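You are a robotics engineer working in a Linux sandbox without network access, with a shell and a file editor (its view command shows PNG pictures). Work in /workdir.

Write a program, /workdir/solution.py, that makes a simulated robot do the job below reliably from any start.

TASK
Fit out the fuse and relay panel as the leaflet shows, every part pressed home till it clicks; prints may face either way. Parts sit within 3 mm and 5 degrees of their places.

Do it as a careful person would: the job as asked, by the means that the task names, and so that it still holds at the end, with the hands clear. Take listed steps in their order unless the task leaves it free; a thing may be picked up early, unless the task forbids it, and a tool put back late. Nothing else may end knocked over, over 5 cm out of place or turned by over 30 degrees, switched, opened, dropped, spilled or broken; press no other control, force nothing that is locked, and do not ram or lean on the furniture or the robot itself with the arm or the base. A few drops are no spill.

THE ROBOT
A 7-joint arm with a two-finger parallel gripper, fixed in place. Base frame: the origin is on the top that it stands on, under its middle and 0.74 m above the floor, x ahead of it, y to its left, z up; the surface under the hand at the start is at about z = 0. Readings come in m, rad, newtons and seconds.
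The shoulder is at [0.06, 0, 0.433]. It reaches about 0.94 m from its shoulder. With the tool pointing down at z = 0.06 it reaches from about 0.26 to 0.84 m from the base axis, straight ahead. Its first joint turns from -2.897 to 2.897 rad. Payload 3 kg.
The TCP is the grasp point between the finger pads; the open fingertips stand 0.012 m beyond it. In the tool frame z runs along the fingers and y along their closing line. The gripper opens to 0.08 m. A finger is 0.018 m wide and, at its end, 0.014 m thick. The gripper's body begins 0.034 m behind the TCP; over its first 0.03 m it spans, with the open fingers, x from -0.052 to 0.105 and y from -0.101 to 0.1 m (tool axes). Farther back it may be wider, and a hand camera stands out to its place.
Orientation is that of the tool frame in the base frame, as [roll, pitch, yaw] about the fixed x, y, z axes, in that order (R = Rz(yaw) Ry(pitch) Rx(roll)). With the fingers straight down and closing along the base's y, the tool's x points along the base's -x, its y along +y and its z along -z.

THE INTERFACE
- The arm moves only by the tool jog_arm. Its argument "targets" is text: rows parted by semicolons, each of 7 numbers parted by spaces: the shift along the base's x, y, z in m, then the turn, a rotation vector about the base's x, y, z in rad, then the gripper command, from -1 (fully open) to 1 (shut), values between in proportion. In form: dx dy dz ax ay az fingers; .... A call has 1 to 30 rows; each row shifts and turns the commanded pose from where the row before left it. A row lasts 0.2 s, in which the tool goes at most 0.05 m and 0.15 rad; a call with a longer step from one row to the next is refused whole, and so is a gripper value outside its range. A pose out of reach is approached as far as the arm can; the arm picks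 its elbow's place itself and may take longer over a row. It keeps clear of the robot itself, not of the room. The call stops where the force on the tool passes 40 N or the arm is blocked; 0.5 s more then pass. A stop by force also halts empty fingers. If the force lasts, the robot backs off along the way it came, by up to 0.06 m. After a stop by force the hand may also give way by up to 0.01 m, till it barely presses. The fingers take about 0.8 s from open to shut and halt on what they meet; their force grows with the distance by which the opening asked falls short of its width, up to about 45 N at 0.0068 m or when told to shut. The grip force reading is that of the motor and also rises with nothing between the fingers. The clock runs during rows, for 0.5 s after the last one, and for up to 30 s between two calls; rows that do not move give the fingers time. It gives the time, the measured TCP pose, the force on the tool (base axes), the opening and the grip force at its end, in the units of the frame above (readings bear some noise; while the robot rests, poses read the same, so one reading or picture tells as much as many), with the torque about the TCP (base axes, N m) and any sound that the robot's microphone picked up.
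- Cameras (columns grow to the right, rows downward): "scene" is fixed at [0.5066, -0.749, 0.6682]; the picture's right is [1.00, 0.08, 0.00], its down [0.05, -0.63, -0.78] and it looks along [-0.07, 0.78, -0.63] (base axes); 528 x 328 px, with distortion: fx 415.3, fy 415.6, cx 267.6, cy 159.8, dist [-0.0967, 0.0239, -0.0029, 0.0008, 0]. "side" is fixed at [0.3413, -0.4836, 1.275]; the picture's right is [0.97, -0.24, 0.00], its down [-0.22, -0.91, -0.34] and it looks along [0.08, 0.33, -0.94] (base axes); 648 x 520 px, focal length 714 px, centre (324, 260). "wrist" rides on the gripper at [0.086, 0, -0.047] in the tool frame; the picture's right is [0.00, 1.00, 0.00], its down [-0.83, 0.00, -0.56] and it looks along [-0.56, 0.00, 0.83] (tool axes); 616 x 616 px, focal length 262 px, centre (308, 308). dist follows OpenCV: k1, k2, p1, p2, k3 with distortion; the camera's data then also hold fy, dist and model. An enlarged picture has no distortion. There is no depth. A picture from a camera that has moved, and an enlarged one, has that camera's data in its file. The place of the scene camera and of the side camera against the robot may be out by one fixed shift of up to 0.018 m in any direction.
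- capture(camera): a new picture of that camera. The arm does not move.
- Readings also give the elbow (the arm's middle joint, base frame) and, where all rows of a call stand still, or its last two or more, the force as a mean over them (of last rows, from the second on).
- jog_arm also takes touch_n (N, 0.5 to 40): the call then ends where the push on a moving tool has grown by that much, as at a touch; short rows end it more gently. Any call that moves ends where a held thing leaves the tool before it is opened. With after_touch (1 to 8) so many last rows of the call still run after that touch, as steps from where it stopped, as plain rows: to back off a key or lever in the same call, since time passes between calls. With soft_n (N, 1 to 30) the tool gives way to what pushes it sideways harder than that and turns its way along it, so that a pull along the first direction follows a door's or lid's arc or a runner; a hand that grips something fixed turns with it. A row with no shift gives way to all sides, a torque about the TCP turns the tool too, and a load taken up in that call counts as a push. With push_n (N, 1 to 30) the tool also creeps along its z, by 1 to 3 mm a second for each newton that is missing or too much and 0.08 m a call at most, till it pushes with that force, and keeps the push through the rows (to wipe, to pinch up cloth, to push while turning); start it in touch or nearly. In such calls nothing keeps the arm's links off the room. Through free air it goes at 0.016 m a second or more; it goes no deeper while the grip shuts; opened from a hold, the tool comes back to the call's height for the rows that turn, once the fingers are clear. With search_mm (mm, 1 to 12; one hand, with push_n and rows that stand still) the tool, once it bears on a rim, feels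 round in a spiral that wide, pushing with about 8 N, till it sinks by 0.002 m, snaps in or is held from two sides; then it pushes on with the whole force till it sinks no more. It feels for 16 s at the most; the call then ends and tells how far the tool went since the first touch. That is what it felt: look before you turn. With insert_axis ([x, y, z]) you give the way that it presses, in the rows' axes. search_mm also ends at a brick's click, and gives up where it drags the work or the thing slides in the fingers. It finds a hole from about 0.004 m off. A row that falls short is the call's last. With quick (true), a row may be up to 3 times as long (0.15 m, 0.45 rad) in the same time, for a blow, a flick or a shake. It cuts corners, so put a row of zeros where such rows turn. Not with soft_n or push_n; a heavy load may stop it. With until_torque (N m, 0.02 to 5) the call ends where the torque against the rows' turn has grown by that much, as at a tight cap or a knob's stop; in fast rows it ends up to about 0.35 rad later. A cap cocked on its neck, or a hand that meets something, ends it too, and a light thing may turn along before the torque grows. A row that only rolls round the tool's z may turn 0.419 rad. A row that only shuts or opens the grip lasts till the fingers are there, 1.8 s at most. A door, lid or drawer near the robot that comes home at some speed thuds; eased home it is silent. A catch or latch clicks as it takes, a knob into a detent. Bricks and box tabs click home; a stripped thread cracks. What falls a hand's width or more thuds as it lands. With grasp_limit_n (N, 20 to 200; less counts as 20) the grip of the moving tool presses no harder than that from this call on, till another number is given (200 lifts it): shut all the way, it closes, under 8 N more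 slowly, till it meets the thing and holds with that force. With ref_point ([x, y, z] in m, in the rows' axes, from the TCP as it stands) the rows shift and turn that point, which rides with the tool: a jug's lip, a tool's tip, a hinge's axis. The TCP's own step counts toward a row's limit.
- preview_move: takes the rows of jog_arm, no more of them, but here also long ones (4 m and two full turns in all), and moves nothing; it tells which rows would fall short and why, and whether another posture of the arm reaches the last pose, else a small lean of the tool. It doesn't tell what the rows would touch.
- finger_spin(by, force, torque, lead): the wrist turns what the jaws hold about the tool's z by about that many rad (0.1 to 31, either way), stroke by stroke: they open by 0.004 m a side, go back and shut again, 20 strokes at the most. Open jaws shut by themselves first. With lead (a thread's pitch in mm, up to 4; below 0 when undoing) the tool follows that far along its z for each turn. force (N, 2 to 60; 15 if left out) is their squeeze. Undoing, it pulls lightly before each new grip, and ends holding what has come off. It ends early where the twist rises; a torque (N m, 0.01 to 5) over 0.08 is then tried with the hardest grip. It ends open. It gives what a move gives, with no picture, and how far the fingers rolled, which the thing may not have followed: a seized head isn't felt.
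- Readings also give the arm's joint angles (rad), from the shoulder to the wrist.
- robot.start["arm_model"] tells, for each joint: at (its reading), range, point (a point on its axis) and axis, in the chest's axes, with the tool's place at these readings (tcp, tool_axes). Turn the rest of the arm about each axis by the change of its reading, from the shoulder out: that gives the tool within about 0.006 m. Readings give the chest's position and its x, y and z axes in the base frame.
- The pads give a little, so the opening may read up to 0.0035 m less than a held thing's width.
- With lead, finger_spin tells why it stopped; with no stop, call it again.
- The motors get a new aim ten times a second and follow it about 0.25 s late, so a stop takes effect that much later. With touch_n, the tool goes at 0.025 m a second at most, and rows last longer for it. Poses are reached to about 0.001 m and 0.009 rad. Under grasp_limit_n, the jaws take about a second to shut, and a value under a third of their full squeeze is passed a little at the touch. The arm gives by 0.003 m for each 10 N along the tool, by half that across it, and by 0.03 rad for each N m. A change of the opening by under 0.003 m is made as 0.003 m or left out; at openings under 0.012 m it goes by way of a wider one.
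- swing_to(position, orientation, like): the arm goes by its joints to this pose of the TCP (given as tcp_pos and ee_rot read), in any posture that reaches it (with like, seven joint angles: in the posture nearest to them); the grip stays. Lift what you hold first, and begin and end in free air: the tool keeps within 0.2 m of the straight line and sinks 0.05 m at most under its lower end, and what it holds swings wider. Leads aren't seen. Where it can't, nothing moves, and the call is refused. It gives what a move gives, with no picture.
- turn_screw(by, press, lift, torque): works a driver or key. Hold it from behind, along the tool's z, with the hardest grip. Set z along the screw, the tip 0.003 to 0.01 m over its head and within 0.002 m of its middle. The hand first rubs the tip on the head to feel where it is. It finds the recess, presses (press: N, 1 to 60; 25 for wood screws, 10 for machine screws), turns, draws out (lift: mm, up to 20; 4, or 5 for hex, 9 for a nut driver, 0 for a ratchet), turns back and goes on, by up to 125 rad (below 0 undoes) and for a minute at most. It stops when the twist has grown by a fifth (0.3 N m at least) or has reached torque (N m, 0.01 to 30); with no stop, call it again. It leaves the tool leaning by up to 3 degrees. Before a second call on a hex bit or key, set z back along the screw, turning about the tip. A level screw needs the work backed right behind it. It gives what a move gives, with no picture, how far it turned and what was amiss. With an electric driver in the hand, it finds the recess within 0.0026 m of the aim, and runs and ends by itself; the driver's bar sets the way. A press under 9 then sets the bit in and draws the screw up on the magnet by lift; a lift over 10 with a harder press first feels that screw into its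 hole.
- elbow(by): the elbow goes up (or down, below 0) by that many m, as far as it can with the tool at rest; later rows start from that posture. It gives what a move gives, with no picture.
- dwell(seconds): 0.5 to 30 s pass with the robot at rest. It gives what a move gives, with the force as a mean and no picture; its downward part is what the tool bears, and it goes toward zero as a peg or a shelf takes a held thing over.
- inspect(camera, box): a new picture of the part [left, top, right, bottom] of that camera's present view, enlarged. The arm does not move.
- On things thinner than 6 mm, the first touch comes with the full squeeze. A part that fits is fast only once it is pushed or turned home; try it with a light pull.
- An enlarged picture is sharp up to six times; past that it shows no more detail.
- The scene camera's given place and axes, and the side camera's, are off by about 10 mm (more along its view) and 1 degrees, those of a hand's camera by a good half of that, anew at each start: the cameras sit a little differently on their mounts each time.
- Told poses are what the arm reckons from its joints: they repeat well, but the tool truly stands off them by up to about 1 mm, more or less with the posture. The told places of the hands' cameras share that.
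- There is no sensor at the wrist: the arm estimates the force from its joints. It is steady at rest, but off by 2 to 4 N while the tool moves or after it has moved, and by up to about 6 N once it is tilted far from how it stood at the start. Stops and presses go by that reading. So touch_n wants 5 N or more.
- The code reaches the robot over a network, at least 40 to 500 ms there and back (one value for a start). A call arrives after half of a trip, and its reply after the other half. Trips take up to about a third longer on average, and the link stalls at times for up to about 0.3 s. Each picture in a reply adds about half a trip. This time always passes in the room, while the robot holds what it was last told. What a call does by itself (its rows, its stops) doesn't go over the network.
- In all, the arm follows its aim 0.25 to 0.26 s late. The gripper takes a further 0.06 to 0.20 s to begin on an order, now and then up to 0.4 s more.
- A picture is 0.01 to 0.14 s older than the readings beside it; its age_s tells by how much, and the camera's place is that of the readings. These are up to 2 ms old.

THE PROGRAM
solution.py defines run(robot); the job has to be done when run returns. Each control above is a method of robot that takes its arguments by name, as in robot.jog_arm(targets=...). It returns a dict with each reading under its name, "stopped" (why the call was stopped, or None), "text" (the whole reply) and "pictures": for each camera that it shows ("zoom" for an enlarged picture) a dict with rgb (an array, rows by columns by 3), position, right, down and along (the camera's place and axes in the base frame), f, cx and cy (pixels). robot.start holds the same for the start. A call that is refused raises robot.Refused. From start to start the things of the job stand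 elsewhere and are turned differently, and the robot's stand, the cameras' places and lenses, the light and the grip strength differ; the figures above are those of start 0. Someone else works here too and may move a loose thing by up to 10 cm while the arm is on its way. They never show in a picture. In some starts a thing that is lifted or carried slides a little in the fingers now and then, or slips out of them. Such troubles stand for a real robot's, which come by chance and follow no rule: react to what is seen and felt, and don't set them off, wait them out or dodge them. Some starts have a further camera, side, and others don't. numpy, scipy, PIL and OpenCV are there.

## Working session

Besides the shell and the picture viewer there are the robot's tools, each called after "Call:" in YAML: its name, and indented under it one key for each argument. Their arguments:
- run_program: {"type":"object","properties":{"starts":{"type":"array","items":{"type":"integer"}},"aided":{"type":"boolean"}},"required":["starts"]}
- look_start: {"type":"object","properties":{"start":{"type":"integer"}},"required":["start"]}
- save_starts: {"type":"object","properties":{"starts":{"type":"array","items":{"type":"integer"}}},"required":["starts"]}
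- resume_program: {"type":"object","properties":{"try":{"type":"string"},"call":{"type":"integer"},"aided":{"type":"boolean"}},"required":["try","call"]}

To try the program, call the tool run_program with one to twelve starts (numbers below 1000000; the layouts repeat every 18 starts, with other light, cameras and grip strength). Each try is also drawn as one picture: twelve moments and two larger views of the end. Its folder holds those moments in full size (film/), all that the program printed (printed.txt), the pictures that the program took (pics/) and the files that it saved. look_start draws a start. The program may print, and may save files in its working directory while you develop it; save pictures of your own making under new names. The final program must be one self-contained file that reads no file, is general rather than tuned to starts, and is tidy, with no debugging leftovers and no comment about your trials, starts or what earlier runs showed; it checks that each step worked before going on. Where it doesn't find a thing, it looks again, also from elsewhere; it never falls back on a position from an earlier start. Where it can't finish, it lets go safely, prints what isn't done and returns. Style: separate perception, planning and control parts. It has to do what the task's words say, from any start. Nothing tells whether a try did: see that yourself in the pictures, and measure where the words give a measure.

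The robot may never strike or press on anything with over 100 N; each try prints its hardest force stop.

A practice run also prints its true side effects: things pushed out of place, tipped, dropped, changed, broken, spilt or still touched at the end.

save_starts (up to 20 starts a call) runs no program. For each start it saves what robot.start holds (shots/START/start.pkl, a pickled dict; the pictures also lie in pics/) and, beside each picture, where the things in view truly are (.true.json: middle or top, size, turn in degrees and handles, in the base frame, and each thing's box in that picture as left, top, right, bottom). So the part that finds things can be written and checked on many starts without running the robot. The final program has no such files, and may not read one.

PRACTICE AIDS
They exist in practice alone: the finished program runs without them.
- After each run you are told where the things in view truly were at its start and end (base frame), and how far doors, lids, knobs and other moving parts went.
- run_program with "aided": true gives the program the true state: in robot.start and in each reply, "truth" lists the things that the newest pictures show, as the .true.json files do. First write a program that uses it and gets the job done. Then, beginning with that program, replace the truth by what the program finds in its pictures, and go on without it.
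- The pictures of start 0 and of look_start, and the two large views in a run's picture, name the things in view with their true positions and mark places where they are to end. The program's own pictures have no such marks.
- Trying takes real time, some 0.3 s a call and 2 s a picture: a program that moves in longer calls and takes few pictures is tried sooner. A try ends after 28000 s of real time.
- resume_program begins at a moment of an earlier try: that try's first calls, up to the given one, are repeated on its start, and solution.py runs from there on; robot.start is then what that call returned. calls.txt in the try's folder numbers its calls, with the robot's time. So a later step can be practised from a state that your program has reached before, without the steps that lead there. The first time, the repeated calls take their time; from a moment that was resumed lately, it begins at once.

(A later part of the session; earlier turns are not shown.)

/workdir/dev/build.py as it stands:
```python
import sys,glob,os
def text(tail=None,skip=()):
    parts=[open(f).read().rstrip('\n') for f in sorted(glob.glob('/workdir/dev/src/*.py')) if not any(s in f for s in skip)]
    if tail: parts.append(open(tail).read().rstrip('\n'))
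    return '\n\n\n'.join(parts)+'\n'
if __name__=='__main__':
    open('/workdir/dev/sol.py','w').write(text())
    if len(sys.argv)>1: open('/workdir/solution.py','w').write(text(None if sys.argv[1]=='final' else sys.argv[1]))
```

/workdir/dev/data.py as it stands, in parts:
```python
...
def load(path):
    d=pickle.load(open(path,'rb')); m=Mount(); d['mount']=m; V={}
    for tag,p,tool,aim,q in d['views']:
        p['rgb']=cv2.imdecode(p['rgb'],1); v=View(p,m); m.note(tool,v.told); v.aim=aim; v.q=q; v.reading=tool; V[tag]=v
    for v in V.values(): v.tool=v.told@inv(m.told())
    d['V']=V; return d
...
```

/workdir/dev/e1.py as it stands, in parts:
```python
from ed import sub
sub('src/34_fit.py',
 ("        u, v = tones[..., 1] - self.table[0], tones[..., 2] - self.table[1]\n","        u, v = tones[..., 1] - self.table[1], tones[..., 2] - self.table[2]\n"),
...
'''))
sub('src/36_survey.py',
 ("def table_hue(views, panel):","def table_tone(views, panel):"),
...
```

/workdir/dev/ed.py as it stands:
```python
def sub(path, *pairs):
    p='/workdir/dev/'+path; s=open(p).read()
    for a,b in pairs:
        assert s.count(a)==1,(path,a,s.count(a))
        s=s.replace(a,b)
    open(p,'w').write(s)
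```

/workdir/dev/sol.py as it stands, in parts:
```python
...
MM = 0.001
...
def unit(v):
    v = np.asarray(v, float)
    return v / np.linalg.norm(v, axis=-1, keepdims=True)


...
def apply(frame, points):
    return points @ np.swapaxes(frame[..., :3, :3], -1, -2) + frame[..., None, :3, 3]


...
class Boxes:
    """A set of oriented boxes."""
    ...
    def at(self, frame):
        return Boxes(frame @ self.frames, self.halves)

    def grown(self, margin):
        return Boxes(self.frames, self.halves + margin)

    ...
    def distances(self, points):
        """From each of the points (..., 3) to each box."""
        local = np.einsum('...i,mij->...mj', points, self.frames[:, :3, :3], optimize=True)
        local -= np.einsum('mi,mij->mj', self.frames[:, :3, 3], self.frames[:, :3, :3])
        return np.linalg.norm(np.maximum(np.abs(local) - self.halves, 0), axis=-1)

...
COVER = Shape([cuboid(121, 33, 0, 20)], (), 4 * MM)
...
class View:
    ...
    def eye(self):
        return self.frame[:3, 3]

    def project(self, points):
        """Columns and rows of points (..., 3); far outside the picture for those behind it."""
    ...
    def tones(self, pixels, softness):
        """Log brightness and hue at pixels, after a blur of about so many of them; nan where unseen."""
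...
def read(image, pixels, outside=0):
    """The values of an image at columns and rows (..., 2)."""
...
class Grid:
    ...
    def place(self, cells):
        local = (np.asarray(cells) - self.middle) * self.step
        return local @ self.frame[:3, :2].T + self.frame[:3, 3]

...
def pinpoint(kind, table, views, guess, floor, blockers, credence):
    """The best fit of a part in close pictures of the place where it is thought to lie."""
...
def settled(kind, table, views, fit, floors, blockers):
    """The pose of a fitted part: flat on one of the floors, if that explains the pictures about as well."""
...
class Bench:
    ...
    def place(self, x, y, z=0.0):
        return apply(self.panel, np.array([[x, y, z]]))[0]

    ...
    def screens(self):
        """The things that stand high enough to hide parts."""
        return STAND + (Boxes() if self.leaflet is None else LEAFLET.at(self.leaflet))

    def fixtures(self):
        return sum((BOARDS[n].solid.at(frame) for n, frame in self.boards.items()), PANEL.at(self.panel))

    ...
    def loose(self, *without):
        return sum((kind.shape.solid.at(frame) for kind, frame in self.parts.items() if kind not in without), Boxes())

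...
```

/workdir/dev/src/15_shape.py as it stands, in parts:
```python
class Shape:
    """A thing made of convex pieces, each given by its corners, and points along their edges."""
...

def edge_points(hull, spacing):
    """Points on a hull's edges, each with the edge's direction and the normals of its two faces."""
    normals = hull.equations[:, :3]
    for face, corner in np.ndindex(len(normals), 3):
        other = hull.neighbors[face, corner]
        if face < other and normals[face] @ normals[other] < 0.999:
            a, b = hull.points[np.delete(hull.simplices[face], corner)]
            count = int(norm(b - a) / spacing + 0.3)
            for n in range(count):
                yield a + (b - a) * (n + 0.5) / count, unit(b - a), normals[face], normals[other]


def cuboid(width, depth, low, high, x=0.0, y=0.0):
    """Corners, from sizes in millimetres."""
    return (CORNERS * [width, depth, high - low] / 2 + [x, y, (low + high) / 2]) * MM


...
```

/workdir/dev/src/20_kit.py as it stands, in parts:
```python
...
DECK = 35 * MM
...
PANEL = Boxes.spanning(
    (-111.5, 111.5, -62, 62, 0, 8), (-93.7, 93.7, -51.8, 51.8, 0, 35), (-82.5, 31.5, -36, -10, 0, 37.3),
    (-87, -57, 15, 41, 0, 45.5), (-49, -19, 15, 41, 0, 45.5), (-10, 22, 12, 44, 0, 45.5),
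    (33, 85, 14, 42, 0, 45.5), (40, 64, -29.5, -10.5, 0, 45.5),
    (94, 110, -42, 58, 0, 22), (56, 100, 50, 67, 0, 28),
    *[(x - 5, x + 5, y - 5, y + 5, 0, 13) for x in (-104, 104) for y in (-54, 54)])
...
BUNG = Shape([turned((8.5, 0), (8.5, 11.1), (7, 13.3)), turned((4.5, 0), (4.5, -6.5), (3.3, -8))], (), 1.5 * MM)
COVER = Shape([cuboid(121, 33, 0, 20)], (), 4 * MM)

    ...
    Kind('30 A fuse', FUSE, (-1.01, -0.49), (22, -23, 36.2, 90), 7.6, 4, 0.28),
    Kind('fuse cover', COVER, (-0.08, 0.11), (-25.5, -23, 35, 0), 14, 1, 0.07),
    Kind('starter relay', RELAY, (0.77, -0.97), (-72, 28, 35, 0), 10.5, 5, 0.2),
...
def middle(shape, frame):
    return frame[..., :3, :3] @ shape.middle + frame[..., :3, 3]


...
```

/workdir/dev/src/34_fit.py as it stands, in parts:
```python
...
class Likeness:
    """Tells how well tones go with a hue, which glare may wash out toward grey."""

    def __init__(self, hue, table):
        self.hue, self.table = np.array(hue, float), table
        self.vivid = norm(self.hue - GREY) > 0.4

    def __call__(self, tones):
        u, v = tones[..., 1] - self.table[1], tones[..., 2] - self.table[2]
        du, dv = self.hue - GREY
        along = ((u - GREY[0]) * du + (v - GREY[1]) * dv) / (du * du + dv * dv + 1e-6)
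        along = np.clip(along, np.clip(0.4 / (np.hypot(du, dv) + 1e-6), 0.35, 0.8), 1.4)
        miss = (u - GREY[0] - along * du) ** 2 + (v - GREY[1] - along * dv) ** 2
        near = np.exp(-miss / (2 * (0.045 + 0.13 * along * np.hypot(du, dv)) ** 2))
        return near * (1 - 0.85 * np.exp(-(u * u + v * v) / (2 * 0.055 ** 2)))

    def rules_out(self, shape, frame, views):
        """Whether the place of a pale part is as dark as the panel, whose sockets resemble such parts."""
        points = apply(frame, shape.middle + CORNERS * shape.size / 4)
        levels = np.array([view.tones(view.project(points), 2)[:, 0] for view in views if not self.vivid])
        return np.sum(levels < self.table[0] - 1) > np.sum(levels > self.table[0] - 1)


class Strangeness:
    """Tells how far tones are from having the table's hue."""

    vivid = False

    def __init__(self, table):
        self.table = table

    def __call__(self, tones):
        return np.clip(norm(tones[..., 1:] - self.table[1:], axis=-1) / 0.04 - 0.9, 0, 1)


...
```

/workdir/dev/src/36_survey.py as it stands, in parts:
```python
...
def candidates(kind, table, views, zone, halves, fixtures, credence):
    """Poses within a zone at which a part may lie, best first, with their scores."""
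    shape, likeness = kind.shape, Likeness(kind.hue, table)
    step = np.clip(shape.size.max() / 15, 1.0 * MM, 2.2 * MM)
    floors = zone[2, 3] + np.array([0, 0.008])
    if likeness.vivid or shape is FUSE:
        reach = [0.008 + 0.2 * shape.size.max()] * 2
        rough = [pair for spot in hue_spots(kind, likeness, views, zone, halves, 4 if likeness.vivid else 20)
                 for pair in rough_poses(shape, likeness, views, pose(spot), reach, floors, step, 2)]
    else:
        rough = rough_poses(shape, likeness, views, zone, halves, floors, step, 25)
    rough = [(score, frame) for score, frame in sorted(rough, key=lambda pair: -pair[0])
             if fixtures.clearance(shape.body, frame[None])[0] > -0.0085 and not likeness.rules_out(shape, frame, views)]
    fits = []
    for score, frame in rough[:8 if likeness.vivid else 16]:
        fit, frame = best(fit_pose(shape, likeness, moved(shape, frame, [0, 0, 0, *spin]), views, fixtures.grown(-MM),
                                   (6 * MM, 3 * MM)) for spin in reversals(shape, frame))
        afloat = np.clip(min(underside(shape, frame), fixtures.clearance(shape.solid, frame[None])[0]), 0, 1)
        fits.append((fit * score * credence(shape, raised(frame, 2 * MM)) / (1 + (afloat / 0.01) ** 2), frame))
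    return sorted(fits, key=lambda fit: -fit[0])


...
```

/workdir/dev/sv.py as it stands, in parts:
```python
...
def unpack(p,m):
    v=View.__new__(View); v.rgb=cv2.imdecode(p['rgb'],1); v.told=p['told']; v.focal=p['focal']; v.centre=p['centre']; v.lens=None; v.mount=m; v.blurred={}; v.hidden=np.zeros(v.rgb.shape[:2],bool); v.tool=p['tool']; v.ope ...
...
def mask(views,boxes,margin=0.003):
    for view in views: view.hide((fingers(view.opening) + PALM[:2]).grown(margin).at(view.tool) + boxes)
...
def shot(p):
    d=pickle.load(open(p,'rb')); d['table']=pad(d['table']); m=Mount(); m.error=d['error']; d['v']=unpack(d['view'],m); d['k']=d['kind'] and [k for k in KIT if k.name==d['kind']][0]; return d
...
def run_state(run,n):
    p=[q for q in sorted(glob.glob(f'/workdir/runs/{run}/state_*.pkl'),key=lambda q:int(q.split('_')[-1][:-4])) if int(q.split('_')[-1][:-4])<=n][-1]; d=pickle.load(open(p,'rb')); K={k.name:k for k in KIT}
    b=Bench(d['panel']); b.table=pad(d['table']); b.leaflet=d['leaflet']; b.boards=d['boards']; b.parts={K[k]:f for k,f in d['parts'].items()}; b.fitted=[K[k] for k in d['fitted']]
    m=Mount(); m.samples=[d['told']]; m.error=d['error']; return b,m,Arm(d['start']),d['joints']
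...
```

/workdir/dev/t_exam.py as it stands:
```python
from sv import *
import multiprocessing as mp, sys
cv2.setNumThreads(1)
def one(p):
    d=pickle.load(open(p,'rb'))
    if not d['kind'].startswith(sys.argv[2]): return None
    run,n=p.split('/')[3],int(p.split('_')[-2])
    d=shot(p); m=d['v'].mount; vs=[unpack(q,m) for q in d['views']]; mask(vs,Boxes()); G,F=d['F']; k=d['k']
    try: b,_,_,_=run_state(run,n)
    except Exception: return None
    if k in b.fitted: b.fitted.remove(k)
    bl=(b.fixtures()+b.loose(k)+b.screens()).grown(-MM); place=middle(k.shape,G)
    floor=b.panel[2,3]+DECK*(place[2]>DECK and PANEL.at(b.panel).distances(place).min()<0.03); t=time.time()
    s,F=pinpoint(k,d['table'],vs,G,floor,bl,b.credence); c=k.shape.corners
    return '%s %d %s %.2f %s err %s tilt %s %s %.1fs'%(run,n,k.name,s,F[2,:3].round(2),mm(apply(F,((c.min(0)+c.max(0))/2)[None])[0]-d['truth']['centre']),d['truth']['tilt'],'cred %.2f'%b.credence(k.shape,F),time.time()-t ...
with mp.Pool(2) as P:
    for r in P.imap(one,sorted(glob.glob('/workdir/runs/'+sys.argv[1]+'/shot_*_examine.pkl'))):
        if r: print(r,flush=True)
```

View /tmp/m.png

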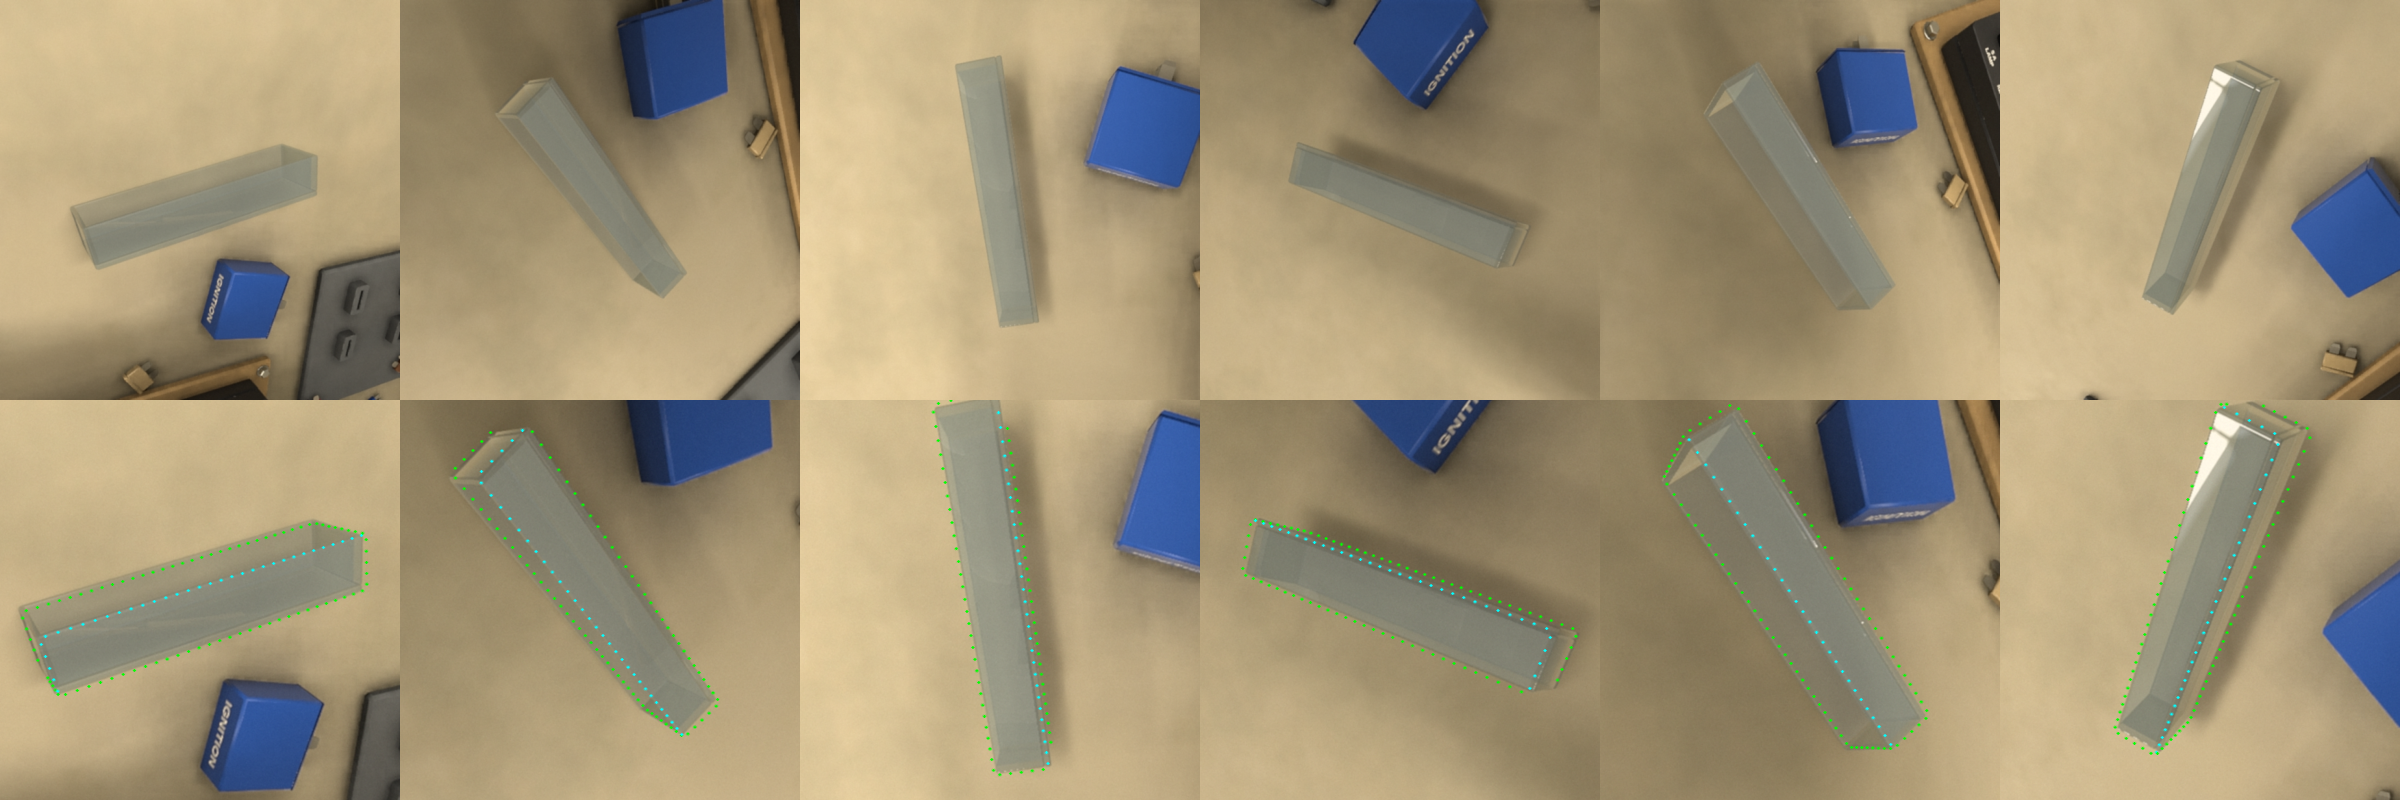

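```bash
cd /workdir/dev; cat ed.py; cp -r src /tmp/src_before_clear; python3 build.py >/dev/null; export OMP_NUM_THREADS=1; time python3 t_exam.py '02[6789]*' 'fuse cover' > /tmp/exam_before.txt; cat /tmp/exam_before.txt | cut -c1-130
```

```text
def sub(path, *pairs):
    p='/workdir/dev/'+path; s=open(p).read()
    for a,b in pairs:
        assert s.count(a)==1,(path,a,s.count(a))
        s=s.replace(a,b)
    open(p,'w').write(s)
026_start1 367 fuse cover 0.14 [ 0.01 -0.02  1.  ] err [-0.4 -0.4  1.4] tilt 0 cred 1.00 1.0s
026_start2 77 fuse cover 0.19 [ 0.03 -0.15  0.99] err [ 0.6 -0.9 -0.5] tilt 10 cred 1.00 1.0s
026_start2 408 fuse cover 0.16 [-0.01  0.02  1.  ] err [-0.4 -0.2  0.4] tilt 0 cred 1.00 0.9s
026_start3 541 fuse cover 0.17 [-0.   -0.01  1.  ] err [-0.3  0.9 -0.7] tilt 0 cred 1.00 1.0s
026_start4 398 fuse cover 0.17 [-0.07 -0.06  1.  ] err [-0.1  0.9 -0.6] tilt 6 cred 1.00 1.0s
026_start4 419 fuse cover 0.24 [-0. -0.  1.] err [ 0.5  1.  -0.9] tilt 0 cred 1.00 1.0s
026_start4 450 fuse cover 0.28 [-0.    0.02  1.  ] err [ 0.7  0.1 -0.2] tilt 0 cred 1.00 1.0s
026_start6 423 fuse cover 0.15 [0.02 0.16 0.99] err [ 0.9  0.5 -0.7] tilt 10 cred 1.00 1.0s
026_start6 438 fuse cover 0.19 [ 0.01 -0.    1.  ] err [ 0.3  1.1 -0.6] tilt 0 cred 1.00 1.0s
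026_start6 463 fuse cover 0.13 [0.   0.03 1.  ] err [-0.   0.5 -0.9] tilt 0 cred 1.00 1.1s
026_start6 483 fuse cover 0.16 [-0.    0.01  1.  ] err [-0.2  0.3 -0.9] tilt 0 cred 1.00 1.0s
026_start7 363 fuse cover 0.18 [-0.    0.02  1.  ] err [-0.4  0.7 -0.9] tilt 0 cred 1.00 1.0s
026_start7 379 fuse cover 0.16 [-0.    0.01  1.  ] err [-0.3  0.4 -0.3] tilt 0 cred 1.00 1.0s
026_start7 411 fuse cover 0.35 [-0.02 -0.09  1.  ] err [-0.   0.7  0.1] tilt 6 cred 1.00 1.1s
027_start54 355 fuse cover 0.18 [0. 0. 1.] err [ 0.1  0.1 -0.1] tilt 0 cred 1.00 1.0s
027_start59 386 fuse cover 0.19 [-0.01  0.06  1.  ] err [ 0.8  0.2 -2.3] tilt 0 cred 1.00 1.1s
027_start62 396 fuse cover 0.18 [0.01 0.01 1.  ] err [ 0.3  0.2 -1.1] tilt 0 cred 1.00 1.0s
027_start63 358 fuse cover 0.20 [-0.08 -0.02  1.  ] err [-0.4 -0.7 -0.9] tilt 5 cred 1.00 1.0s
027_start64 413 fuse cover 0.16 [-0.   -0.05  1.  ] err [ 0.1  0.3 -0.5] tilt 0 cred 1.00 1.0s
027_start65 424 fuse cover 0.16 [-0.06  0.13  0.99] err [ 0.3 -0.6 -0.9] tilt 8 cred 1.00 1.1s
028_start66 396 fuse cover 0.17 [-0.07 -0.05  1.  ] err [ 0.5 -0.6 -0.4] tilt 5 cred 1.00 1.2s
028_start67 488 fuse cover 0.19 [ 0.   -0.02  1.  ] err [-1.8  0.6 -0.8] tilt 0 cred 1.00 1.1s
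028_start68 1059 fuse cover 0.08 [ 0.04  1.   -0.01] err [179.8 350.   12.8] tilt 180 cred 0.57 1.1s
028_start68 1075 fuse cover 0.09 [0.03 1.   0.04] err [180.8 349.2  13.7] tilt 180 cred 0.66 1.2s
028_start68 1095 fuse cover 0.09 [0.05 1.   0.05] err [180.7 349.   14.7] tilt 180 cred 0.64 1.1s
028_start68 1117 fuse cover 0.08 [0.05 1.   0.05] err [180.7 349.1  14.2] tilt 180 cred 0.61 1.1s
028_start68 1163 fuse cover 0.00 [ 0.03 -0.24 -0.97] err [231.4  -4.9  36.8] tilt 180 cred 0.95 1.1s
028_start68 1171 fuse cover 0.14 [-0.05  0.29  0.95] err [230.8 144.9  49.7] tilt 180 cred 1.00 1.1s
028_start68 1179 fuse cover 0.00 [-0.02  0.11 -0.99] err [163.9  56.   33.5] tilt 180 cred 0.86 1.1s
028_start68 1258 fuse cover 0.14 [-0.02 -0.07 -1.  ] err [171.5 353.8   6.8] tilt 180 cred 0.99 1.1s
028_start68 1271 fuse cover 0.11 [0.   1.   0.04] err [181.9 347.2  16.6] tilt 180 cred 0.70 1.1s
028_start68 828 fuse cover 0.18 [-0.01  0.    1.  ] err [-0.7  0.3  0.8] tilt 0 cred 1.00 1.1s
028_start68 847 fuse cover 0.13 [-0.    0.01 -1.  ] err [-0.6  0.7  0. ] tilt 180 cred 1.00 1.1s
028_start68 893 fuse cover 0.11 [ 0.   -0.06 -1.  ] err [-0.7  0.2  0.9] tilt 180 cred 1.00 1.1s
028_start68 912 fuse cover 0.12 [-0.   -0.07 -1.  ] err [-0.4  1.3 -0.7] tilt 180 cred 1.00 1.1s
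028_start68 946 fuse cover 0.12 [-0.    0.05 -1.  ] err [-0.6  0.1  0.8] tilt 180 cred 1.00 1.1s
028_start68 962 fuse cover 0.12 [ 0.01  0.01 -1.  ] err [-0.8  0.4  0.9] tilt 180 cred 1.00 1.0s
028_start68 983 fuse cover 0.14 [ 0.    0.01 -1.  ] err [-0.5  0.4  0.3] tilt 180 cred 1.00 1.0s
028_start69 408 fuse cover 0.22 [-0.   -0.01  1.  ] err [-0.7  0.4  0.6] tilt 0 cred 1.00 1.0s
028_start70 486 fuse cover 0.15 [-0.07  0.    1.  ] err [ 1.1  4.8 -1.4] tilt 4 cred 1.00 1.0s
028_start70 519 fuse cover 0.31 [0.04 0.   1.  ] err [-1.1  0.5  0.2] tilt 2 cred 1.00 1.1s
028_start70 550 fuse cover 0.33 [0.03 0.   1.  ] err [-0.7 -0.1  0.7] tilt 2 cred 1.00 1.0s
028_start70 583 fuse cover 0.26 [0.03 0.   1.  ] err [-0.5 -0.4 -0.1] tilt 2 cred 1.00 1.1s
028_start70 600 fuse cover 0.24 [0.03 0.02 1.  ] err [-0.8  0.3 -0.4] tilt 2 cred 1.00 1.1s
028_start70 634 fuse cover 0.36 [ 0.07 -0.    1.  ] err [-1.3  0.5  0.6] tilt 4 cred 1.00 1.1s
029_start0 63 fuse cover 0.16 [-0.  0.  1.] err [ 0.2  0.3 -1.4] tilt 0 cred 1.00 1.0s
029_start0 95 fuse cover 0.13 [-0.    0.01 -1.  ] err [-0.1  0.3 -0.5] tilt 180 cred 1.00 1.6s
029_start0 126 fuse cover 0.16 [-0.  0.  1.] err [ 0.5  0.4 -0.6] tilt 0 cred 1.00 1.6s
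029_start10 74 fuse cover 0.12 [-0.   -0.05  1.  ] err [ 0.  -1.3 -0.5] tilt 0 cred 1.00 1.1s
029_start10 98 fuse cover 0.04 [-0.    1.   -0.02] err [-12.5  -2.6   0.9] tilt 90 cred 0.70 1.1s
029_start10 1020 fuse cover 0.05 [-0.01  1.   -0.01] err [-0.1 -0.6  0.3] tilt 90 cred 0.70 1.5s
029_start10 1034 fuse cover 0.12 [-0.05 -0.21  0.98] err [120.1 166.9  40.7] tilt 90 cred 1.00 1.4s
029_start10 1053 fuse cover 0.11 [ 0.02  0.2  -0.98] err [101.9 178.7  35.8] tilt 90 cred 1.00 1.5s
029_start10 1079 fuse cover 0.00 [ 0.03  0.23 -0.97] err [ 91.  179.   35.6] tilt 90 cred 1.00 1.5s
029_start10 1137 fuse cover 0.08 [-0.01  0.05  1.  ] err [110.1 183.7  26.3] tilt 90 cred 0.97 1.6s
029_start10 1152 fuse cover 0.12 [-0.05  0.98 -0.21] err [ 50.7 193.5  37.5] tilt 90 cred 0.70 1.6s
029_start10 1175 fuse cover 0.13 [ 0.   -0.04 -1.  ] err [ 32.  160.2  25.3] tilt 90 cred 0.89 1.5s
029_start10 155 fuse cover 0.05 [-0.01  1.    0.01] err [-0.2 -0.9  0.3] tilt 90 cred 0.70 1.6s
029_start10 174 fuse cover 0.05 [0.   0.99 0.14] err [302.4  13.7   1.9] tilt 90 cred 0.39 1.5s
029_start10 190 fuse cover 0.04 [0.02 1.   0.02] err [-185.1  192.7    4.3] tilt 90 cred 0.55 1.6s
029_start10 243 fuse cover 0.03 [-0.    0.98  0.2 ] err [312.1  15.2   1.1] tilt 90 cred 0.26 1.5s
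029_start10 259 fuse cover 0.09 [-0.04  0.02 -1.  ] err [-16.  162.6  27.8] tilt 90 cred 0.96 1.6s
029_start10 284 fuse cover 0.18 [-0.01  0.03 -1.  ] err [ 28.2 164.7  28.6] tilt 90 cred 1.00 1.6s
029_start10 308 fuse cover 0.00 [-0.02  0.22 -0.98] err [ 15.2 162.1  26.2] tilt 90 cred 0.50 1.7s
029_start10 356 fuse cover 0.00 [-0.09  0.15  0.98] err [ 12.6 150.9  40. ] tilt 90 cred 1.00 1.1s
029_start10 371 fuse cover 0.16 [0.02 0.11 0.99] err [ 51.6 162.6  33.7] tilt 90 cred 1.00 1.6s
029_start10 435 fuse cover 0.05 [-0.01  1.   -0.  ] err [-0.2 -0.7  0.1] tilt 90 cred 0.70 1.6s
029_start10 452 fuse cover 0.06 [0.   1.   0.03] err [-185.6  192.9    4.4] tilt 90 cred 0.62 1.6s
029_start10 469 fuse cover 0.03 [-0.    0.98  0.22] err [349.3  18.8   0.7] tilt 90 cred 0.26 1.5s
029_start10 484 fuse cover 0.12 [-0.    0.2  -0.98] err [ 50.7 162.2  26.9] tilt 90 cred 0.78 1.5s
029_start10 506 fuse cover 0.13 [0.   1.   0.03] err [ 67.  190.1  38.1] tilt 90 cred 0.70 1.5s
029_start10 525 fuse cover 0.11 [0.03 0.98 0.21] err [ 88.  193.   36.2] tilt 90 cred 0.70 1.5s
029_start10 540 fuse cover 0.11 [0.06 0.99 0.15] err [ 73.3 192.3  39. ] tilt 90 cred 0.70 1.0s
029_start10 602 fuse cover 0.06 [-0.    1.   -0.01] err [ 0.2 -0.6  0.2] tilt 90 cred 0.70 1.6s
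029_start10 619 fuse cover 0.06 [0.01 0.99 0.17] err [296.8  13.5   3.7] tilt 90 cred 0.48 1.5s
029_start10 635 fuse cover 0.02 [ 0.01  1.   -0.08] err [-188.6  183.1    1.9] tilt 90 cred 0.29 1.5s
029_start10 643 fuse cover 0.12 [0.06 0.99 0.13] err [ 71.5 192.1  38.9] tilt 90 cred 0.70 1.1s
029_start10 665 fuse cover 0.11 [0.03 0.98 0.21] err [ 82.1 193.   37.4] tilt 90 cred 0.70 1.6s
029_start10 690 fuse cover 0.13 [0.04 0.98 0.21] err [ 38.4 193.4  37.9] tilt 90 cred 0.70 1.6s
029_start10 713 fuse cover 0.00 [-0.02  0.98  0.19] err [ 78.9 193.3  39.1] tilt 90 cred 0.70 1.6s
029_start10 769 fuse cover 0.05 [-0.01  1.   -0.03] err [-0.3 -0.3  0.3] tilt 90 cred 0.70 1.6s
029_start10 786 fuse cover 0.05 [-0.    1.    0.01] err [-182.1  192.8    6.7] tilt 90 cred 0.70 1.5s
029_start10 803 fuse cover 0.07 [-0.    0.99  0.16] err [296.9  13.3   3.5] tilt 90 cred 0.55 1.5s
029_start10 855 fuse cover 0.08 [-0.01  0.57 -0.82] err [ 47.6 140.1  36.3] tilt 90 cred 1.00 1.5s
029_start10 873 fuse cover 0.05 [ 0.01  0.97 -0.26] err [286.5   5.1   6.2] tilt 90 cred 0.64 1.5s
029_start10 955 fuse cover 0.09 [0.01 1.   0.09] err [105.6 205.2  42.9] tilt 90 cred 0.70 1.5s
029_start11 68 fuse cover 0.15 [-0.06  0.13  0.99] err [-0.1  0.8 -0.1] tilt 8 cred 1.00 1.0s
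029_start8 71 fuse cover 0.16 [ 0.   -0.01  1.  ] err [-0.7  0.3 -1.2] tilt 0 cred 1.00 1.0s
029_start8 103 fuse cover 0.09 [-0.   -0.02 -1.  ] err [ 0.1 -0.2 -0.6] tilt 180 cred 1.00 1.6s
029_start8 137 fuse cover 0.13 [ 0.   -0.02  1.  ] err [-0.2 -0.2 -0.8] tilt 0 cred 1.00 1.6s
real	1m2.174s
user	1m59.754s
sys	0m2.283s
```

```bash
cd /workdir/dev; cat > t_cov.py <<'EOF'
from sv import *
import multiprocessing as mp, sys
cv2.setNumThreads(1)
def one(p):
    d=pickle.load(open(p,'rb'))
    if d['kind']!='fuse cover' or d['truth'] is None: return None
    run,n=p.split('/')[3],int(p.split('_')[-2])
    d=shot(p); m=d['v'].mount; vs=[unpack(q,m) for q in d['views']]; mask(vs,Boxes()); G,F=d['F']; k=d['k']
    try: b,_,_,_=run_state(run,n)
    except Exception: return None
    if k in b.fitted: b.fitted.remove(k)
    bl=(b.fixtures()+b.loose(k)+b.screens()).grown(-MM); place=middle(k.shape,G)
    floor=b.panel[2,3]+DECK*(place[2]>DECK and PANEL.at(b.panel).distances(place).min()<0.03)
    s,F=pinpoint(k,d['table'],vs,G,floor,bl,b.credence)
    F=settled(k,d['table'],vs,(s,F),floor+np.array([0,0.008]),bl)
    real=norm(place-d['truth']['centre'])<0.07
    return real,run[4:],n,s,norm(middle(k.shape,F)-d['truth']['centre'])/MM,np.degrees(np.arccos(np.clip(F[2,2],-1,1))),d['truth']['tilt']
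with mp.Pool(2) as P:
    R=[r for r in P.map(one,sorted(glob.glob('/workdir/runs/'+(sys.argv[1] if sys.argv[1:] else '0[23][0-9]*')+'/shot_*_examine.pkl')),chunksize=8) if r]
for t in (0,90,180):
    S=[r for r in R if r[0] and abs(r[6]-t)<45]
    print(t,'scores',' '.join('%.2f'%s for s in sorted(r[3] for r in S)))
    print('   median err %.2f'%np.median([r[4] for r in S]),'bad',[(r[1],r[2],round(r[3],2),round(r[4],1),round(r[5]),r[6]) for r in S if r[4]>1.8 or abs(r[5]-r[6])>3])
print('false',[(r[1],r[2],round(r[3],2)) for r in sorted(R,key=lambda r:-r[3]) if not r[0]][:12])
EOF
export OMP_NUM_THREADS=1
python3 t_cov.py '02[6789]*'
python3 - <<'EOF'
from ed import sub
sub('src/15_shape.py',('''def edge_points(hull, spacing):''','''class ClearBox(Shape):
    """A long, clear box, of which only the face toward the eye shows well."""

    def edges(self, eye):
        toward = (eye - self.middle) * [0, 1, 1]
        facing = np.sign(toward) * (np.arange(3) == np.abs(toward).argmax())
        seen = (self.ones + self.twos) @ facing > 0.9
        places, alongs, outward = self.points[seen], self.alongs[seen], (self.ones + self.twos)[seen] - facing
        across = unit(np.cross(alongs, eye - places))
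        across *= np.sign(np.sum(across * outward, axis=1))[:, None]
        return places, alongs, across, np.ones(len(places), bool), np.zeros(len(places), bool)


def edge_points(hull, spacing):'''))
sub('src/20_kit.py',('COVER = Shape([cuboid(121, 33, 0, 20)], (), 4 * MM)','COVER = ClearBox([cuboid(121, 33, 0, 20)], (), 3 * MM)'))
EOF
python3 build.py; python3 t_cov.py '02[6789]*'
```

```text
0 scores 0.12 0.13 0.13 0.14 0.15 0.15 0.16 0.16 0.16 0.16 0.16 0.16 0.16 0.16 0.17 0.17 0.17 0.18 0.18 0.18 0.18 0.19 0.19 0.19 0.19 0.20 0.22 0.24 0.24 0.26 0.28 0.31 0.33 0.35 0.36
   median err 0.89 bad [('start4', 450, np.float64(0.28), np.float64(2.3), 0, 0), ('start67', 488, np.float64(0.19), np.float64(2.0), 0, 0)]
90 scores 0.04 0.05 0.05 0.05 0.05 0.06
   median err 0.85 bad [('start10', 98, np.float64(0.04), np.float64(13.1), 90, 90)]
180 scores 0.09 0.11 0.12 0.12 0.12 0.13 0.13 0.14
   median err 0.77 bad []
false [('start10', 284, np.float64(0.18)), ('start10', 371, np.float64(0.16)), ('start70', 486, np.float64(0.15)), ('start68', 1171, np.float64(0.14)), ('start68', 1258, np.float64(0.14)), ('start10', 1175, np.float64(0.13)), ('start10', 690, np.float64(0.13)), ('start10', 506, np.float64(0.13)), ('start10', 1034, np.float64(0.12)), ('start10', 1152, np.float64(0.12)), ('start10', 643, np.float64(0.12)), ('start10', 484, np.float64(0.12))]
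0 scores 0.14 0.14 0.14 0.14 0.14 0.15 0.15 0.16 0.16 0.16 0.16 0.17 0.17 0.17 0.17 0.17 0.17 0.18 0.18 0.18 0.18 0.19 0.19 0.19 0.19 0.19 0.20 0.20 0.20 0.21 0.21 0.21 0.21 0.22 0.22
   median err 0.91 bad [('start6', 423, np.float64(0.14), np.float64(1.1), 7, 10), ('start67', 488, np.float64(0.21), np.float64(2.0), 0, 0)]
90 scores 0.05 0.06 0.06 0.06 0.06 0.06
   median err 0.80 bad [('start10', 98, np.float64(0.05), np.float64(10.1), 90, 90)]
180 scores 0.10 0.12 0.12 0.13 0.13 0.15 0.16 0.18
   median err 0.84 bad []
false [('start70', 486, np.float64(0.14)), ('start10', 356, np.float64(0.14)), ('start68', 1179, np.float64(0.14)), ('start68', 1171, np.float64(0.13)), ('start10', 284, np.float64(0.12)), ('start68', 1258, np.float64(0.12)), ('start68', 1271, np.float64(0.11)), ('start10', 690, np.float64(0.11)), ('start10', 371, np.float64(0.11)), ('start10', 1175, np.float64(0.1)), ('start10', 1152, np.float64(0.1)), ('start10', 1034, np.float64(0.1))]
```

```bash
cd /workdir/dev; export OMP_NUM_THREADS=1
cat > t_tone.py <<'EOF'
from sv import *
rows=[]
for p in sorted(glob.glob('/workdir/runs/02[6789]*/shot_*_examine.pkl')):
    d=pickle.load(open(p,'rb'))
    if d['kind']!='fuse cover' or d['truth'] is None: continue
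    d=shot(p); m=d['v'].mount; vs=[unpack(q,m) for q in d['views']]; mask(vs,Boxes()); G,F=d['F']
    real=norm(middle(COVER,F)-d['truth']['centre'])<0.004
    out=[]
    for v in vs:
        pts,al,ac,_,_=COVER.edges(apply(inv(F),v.eye[None])[0])
        t=v.tones(v.project(apply(F,pts-ac*3*MM)),1.5)-d['table']
        out.append(t)
    t=np.concatenate(out)
    print(p.split('/')[3][4:],p.split('_')[-2],'R' if real else '-',d['truth']['tilt'],'%.0f'%(middle(COVER,F)[2]*1000),np.nanpercentile(t,[5,50,95],axis=0).T.round(2).tolist())
EOF
python3 t_tone.py | awk 'NR%2==0 || /R 90/'
```

```text
start2 077 R 10 14 [[-0.03, 0.04, 0.7], [-0.12, -0.1, -0.06], [0.12, 0.14, 0.2]]
start3 541 R 0 10 [[-0.18, -0.04, 0.03], [-0.12, -0.1, -0.08], [0.1, 0.12, 0.15]]
start4 419 R 0 10 [[-0.08, 0.05, 0.68], [-0.13, -0.1, -0.07], [0.1, 0.13, 0.15]]
start6 423 R 10 14 [[-0.08, 0.08, 0.16], [-0.12, -0.1, -0.08], [0.1, 0.13, 0.15]]
start6 463 R 0 10 [[-0.02, 0.06, 0.18], [-0.12, -0.1, -0.07], [0.09, 0.12, 0.15]]
start7 363 R 0 10 [[-0.02, 0.06, 0.17], [-0.12, -0.1, -0.08], [0.09, 0.12, 0.14]]
start7 411 R 6 47 [[-0.2, -0.07, 0.07], [-0.13, -0.11, -0.06], [0.13, 0.17, 0.18]]
start59 386 R 0 10 [[-0.05, 0.03, 0.13], [-0.13, -0.11, -0.08], [0.11, 0.13, 0.16]]
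start63 358 R 5 15 [[-0.37, -0.23, -0.11], [-0.14, -0.11, -0.08], [0.1, 0.13, 0.19]]
start65 424 R 8 14 [[-0.24, -0.04, 0.04], [-0.12, -0.11, -0.08], [0.09, 0.13, 0.17]]
start67 488 R 0 10 [[-0.06, 0.0, 0.11], [-0.13, -0.1, -0.08], [0.1, 0.12, 0.17]]
start68 1075 - 180 10 [[-0.53, -0.37, -0.1], [-0.09, -0.08, 0.01], [-0.03, 0.17, 0.18]]
start68 1117 - 180 9 [[-0.59, -0.34, -0.12], [-0.09, -0.08, 0.01], [-0.02, 0.17, 0.18]]
start68 1171 - 180 54 [[-2.54, -0.84, 0.0], [-0.07, -0.02, 0.05], [-0.04, 0.1, 0.18]]
start68 1258 - 180 13 [[-0.37, -0.23, 0.06], [-0.09, -0.08, 0.01], [-0.03, 0.17, 0.18]]
start68 828 R 0 10 [[-0.13, -0.07, 0.73], [-0.13, -0.11, -0.06], [0.11, 0.13, 0.17]]
start68 893 R 180 10 [[-0.3, 0.01, 0.12], [-0.08, -0.06, -0.04], [0.02, 0.06, 0.11]]
start68 946 R 180 10 [[-0.33, -0.14, 0.06], [-0.08, -0.06, -0.04], [0.02, 0.06, 0.13]]
start68 983 R 180 10 [[-0.29, -0.11, 0.12], [-0.07, -0.05, -0.04], [0.02, 0.06, 0.11]]
start70 486 - 4 10 [[-0.26, -0.16, -0.01], [-0.12, -0.08, 0.02], [-0.04, 0.1, 0.15]]
start70 550 - 2 45 [[-1.47, -0.23, -0.09], [-0.13, -0.11, -0.02], [0.09, 0.17, 0.18]]
start70 600 - 2 45 [[-0.43, -0.21, 0.14], [-0.12, -0.1, 0.01], [-0.05, 0.17, 0.19]]
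start0 063 R 0 18 [[-0.3, -0.23, -0.11], [-0.13, -0.12, -0.1], [0.15, 0.17, 0.19]]
start0 126 R 0 10 [[-0.11, 0.06, 0.16], [-0.13, -0.1, -0.08], [0.1, 0.12, 0.15]]
start10 098 - 90 10 [[-0.41, -0.12, 0.02], [-0.11, -0.0, 0.01], [-0.04, -0.01, 0.14]]
start10 1020 R 90 16 [[-0.16, -0.1, 0.14], [-0.12, -0.11, -0.08], [0.08, 0.13, 0.15]]
start10 1034 - 90 57 [[-1.89, -0.63, 0.18], [-0.07, -0.04, 0.03], [-0.03, 0.14, 0.17]]
start10 1079 - 90 52 [[-2.06, -0.96, 0.01], [-0.07, -0.04, 0.06], [-0.03, 0.15, 0.17]]
start10 1152 - 90 54 [[-2.24, -1.1, -0.22], [-0.07, -0.05, 0.0], [0.06, 0.15, 0.18]]
start10 155 R 90 18 [[-0.18, -0.09, 0.07], [-0.12, -0.1, -0.07], [0.07, 0.12, 0.15]]
start10 190 - 90 24 [[-0.56, -0.24, 0.02], [-0.09, -0.07, 0.02], [-0.04, 0.16, 0.18]]
start10 259 - 90 45 [[-2.35, -0.94, 0.09], [-0.07, -0.04, 0.08], [-0.07, 0.13, 0.19]]
start10 308 - 90 45 [[-1.5, -1.06, -0.18], [-0.07, -0.05, -0.02], [0.11, 0.15, 0.17]]
start10 371 - 90 50 [[-1.65, -0.91, 0.18], [-0.07, -0.05, -0.02], [0.11, 0.15, 0.17]]
start10 435 R 90 18 [[-0.26, -0.11, 0.04], [-0.12, -0.1, -0.07], [0.07, 0.12, 0.15]]
start10 452 - 90 24 [[-0.6, -0.26, 0.09], [-0.09, -0.07, 0.02], [-0.04, 0.16, 0.18]]
start10 484 - 90 43 [[-1.62, -1.0, -0.05], [-0.07, -0.05, -0.03], [0.12, 0.15, 0.17]]
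start10 525 - 90 52 [[-2.1, -1.11, 0.02], [-0.07, -0.04, 0.01], [-0.02, 0.14, 0.17]]
start10 602 - 90 12 [[-0.26, -0.07, 0.16], [-0.12, -0.05, 0.01], [-0.02, 0.04, 0.13]]
start10 635 - 90 24 [[-0.79, -0.32, 0.04], [-0.09, -0.07, 0.02], [-0.04, 0.14, 0.18]]
start10 665 - 90 53 [[-2.09, -1.1, 0.03], [-0.07, -0.05, 0.01], [-0.01, 0.14, 0.17]]
start10 713 - 90 54 [[-2.22, -1.21, -0.37], [-0.07, -0.05, 0.01], [0.04, 0.14, 0.17]]
start10 769 R 90 19 [[-0.19, -0.06, 0.09], [-0.12, -0.1, -0.06], [0.07, 0.12, 0.15]]
start10 786 - 90 22 [[-0.59, -0.27, 0.06], [-0.09, -0.07, 0.02], [-0.04, 0.16, 0.18]]
start10 855 - 90 55 [[-1.42, -0.64, 0.13], [-0.06, -0.02, 0.13], [-0.19, 0.11, 0.17]]
start10 955 - 90 59 [[-2.25, -1.0, 0.13], [-0.07, -0.04, 0.02], [-0.03, 0.14, 0.18]]
start8 071 R 0 10 [[-0.27, -0.21, -0.11], [-0.12, -0.1, -0.08], [0.1, 0.11, 0.14]]
start8 137 R 0 10 [[-0.11, -0.04, 0.09], [-0.13, -0.1, -0.08], [0.1, 0.12, 0.14]]
```

```bash
cd /workdir/dev; export OMP_NUM_THREADS=1; grep -n "Likeness(" src/*.py; grep -n "vivid" src/*.py
python3 - <<'EOF'
from ed import sub
sub('src/34_fit.py',('''class Strangeness:''','''class Haze(Likeness):
    """The likeness to the clear cover, which is greener than any mix of the table's hue with grey, and never dark."""

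    darkest = 0.6

    def __call__(self, tones):
        level, u, v = np.moveaxis(tones - self.table, -1, 0)
        return (np.clip((-0.92 * u - 0.4 * v) / 0.02 - 0.6, 0, 1) * np.clip((level + self.darkest) / 0.25 + 0.4, 0, 1)
                * np.clip(3 - np.hypot(u - self.hue[0], v - self.hue[1]) / 0.05, 0, 1))


def likeness_to(kind, table):
    return (Haze if kind.shape is COVER else Likeness)(kind.hue, table)


class Strangeness:'''),
('''which glare may wash out toward grey."""

''','''which glare may wash out toward grey."""

    darkest = 1.0

'''),
('np.sum(levels < self.table[0] - 1) > np.sum(levels > self.table[0] - 1)','np.sum(levels < self.table[0] - self.darkest) > np.sum(levels > self.table[0] - self.darkest)'))
import re
s=open('src/36_survey.py').read().replace('Likeness(kind.hue, table)','likeness_to(kind, table)'); open('src/36_survey.py','w').write(s)
sub('src/20_kit.py',('(-0.08, 0.11)','(-0.1, 0.12)'))
EOF
sed -i 's/round(r\[3\],2)/round(float(r[3]),2)/g; s/round(r\[4\],1)/round(float(r[4]),1)/' t_cov.py
python3 build.py; python3 t_cov.py '02[6789]*'
sed -i 's/COVER = ClearBox/COVER = Shape/' src/20_kit.py;  python3 build.py; python3 t_cov.py '02[6789]*'
```

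```text
src/36_survey.py:40:    grey = Likeness(GREY, table)
src/36_survey.py:71:    shape, likeness = kind.shape, Likeness(kind.hue, table)
src/36_survey.py:106:    shape, likeness = kind.shape, Likeness(kind.hue, table)
src/36_survey.py:158:    return fit_pose(kind.shape, Likeness(kind.hue, table), frame, views, blockers, reaches, give)
src/36_survey.py:165:    _, frame = fit_pose(kind.shape, Likeness(kind.hue, table), view.tool @ inv(local), [view], Boxes(),
src/34_fit.py:13:        self.vivid = norm(self.hue - GREY) > 0.4
src/34_fit.py:27:        levels = np.array([view.tones(view.project(points), 2)[:, 0] for view in views if not self.vivid])
src/34_fit.py:34:    vivid = False
src/34_fit.py:151:            fitting = np.where(pin[:, None], 1 - 0.8 * likeness.vivid * np.maximum(inside, outside),
src/34_fit.py:152:                               np.where(rim[:, None], 0.15 + 0.85 * inside * (1 - 0.8 * likeness.vivid * outside),
src/36_survey.py:74:    if likeness.vivid or shape is FUSE:
src/36_survey.py:76:        rough = [pair for spot in hue_spots(kind, likeness, views, zone, halves, 4 if likeness.vivid else 20)
src/36_survey.py:83:    for score, frame in rough[:8 if likeness.vivid else 16]:
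0 scores 0.15 0.16 0.16 0.17 0.17 0.17 0.18 0.18 0.18 0.19 0.20 0.20 0.20 0.21 0.21 0.21 0.21 0.21 0.21 0.22 0.22 0.22 0.23 0.24 0.24 0.25 0.26 0.26 0.27 0.27 0.29 0.30 0.31 0.33 0.37
   median err 0.93 bad [('start4', 450, 0.33, 2.3, 0, 0), ('start67', 488, 0.22, 2.0, 0, 0)]
90 scores 0.07 0.08 0.08 0.09 0.09 0.09
   median err 0.85 bad [('start10', 98, 0.07, 6.1, 90, 90), ('start10', 602, 0.09, 3.8, 81, 90)]
180 scores 0.15 0.16 0.16 0.18 0.22 0.22 0.23 0.24
   median err 0.85 bad []
false [('start70', 486, 0.14), ('start68', 1179, 0.03), ('start68', 1271, 0.02), ('start68', 1163, 0.02), ('start10', 855, 0.02), ('start68', 1171, 0.02), ('start10', 356, 0.02), ('start10', 1079, 0.02), ('start68', 1095, 0.02), ('start10', 1175, 0.02), ('start10', 284, 0.02), ('start10', 643, 0.02)]
0 scores 0.14 0.15 0.15 0.16 0.16 0.17 0.18 0.19 0.19 0.20 0.20 0.21 0.21 0.22 0.22 0.22 0.22 0.22 0.22 0.22 0.23 0.23 0.24 0.25 0.25 0.26 0.26 0.27 0.28 0.29 0.30 0.30 0.31 0.35 0.38
   median err 0.91 bad [('start4', 450, 0.29, 2.3, 0, 0), ('start6', 423, 0.15, 1.8, 7, 10), ('start67', 488, 0.27, 2.0, 0, 0)]
90 scores 0.07 0.09 0.09 0.09 0.09 0.09
   median err 0.78 bad [('start10', 98, 0.07, 13.3, 90, 90)]
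180 scores 0.15 0.16 0.17 0.19 0.20 0.21 0.22 0.22
   median err 0.82 bad []
false [('start70', 486, 0.2), ('start68', 1179, 0.04), ('start68', 1095, 0.03), ('start68', 1171, 0.03), ('start10', 1079, 0.03), ('start68', 1117, 0.03), ('start10', 855, 0.03), ('start10', 371, 0.03), ('start10', 356, 0.03), ('start68', 1075, 0.03), ('start10', 643, 0.03), ('start10', 259, 0.03)]
```

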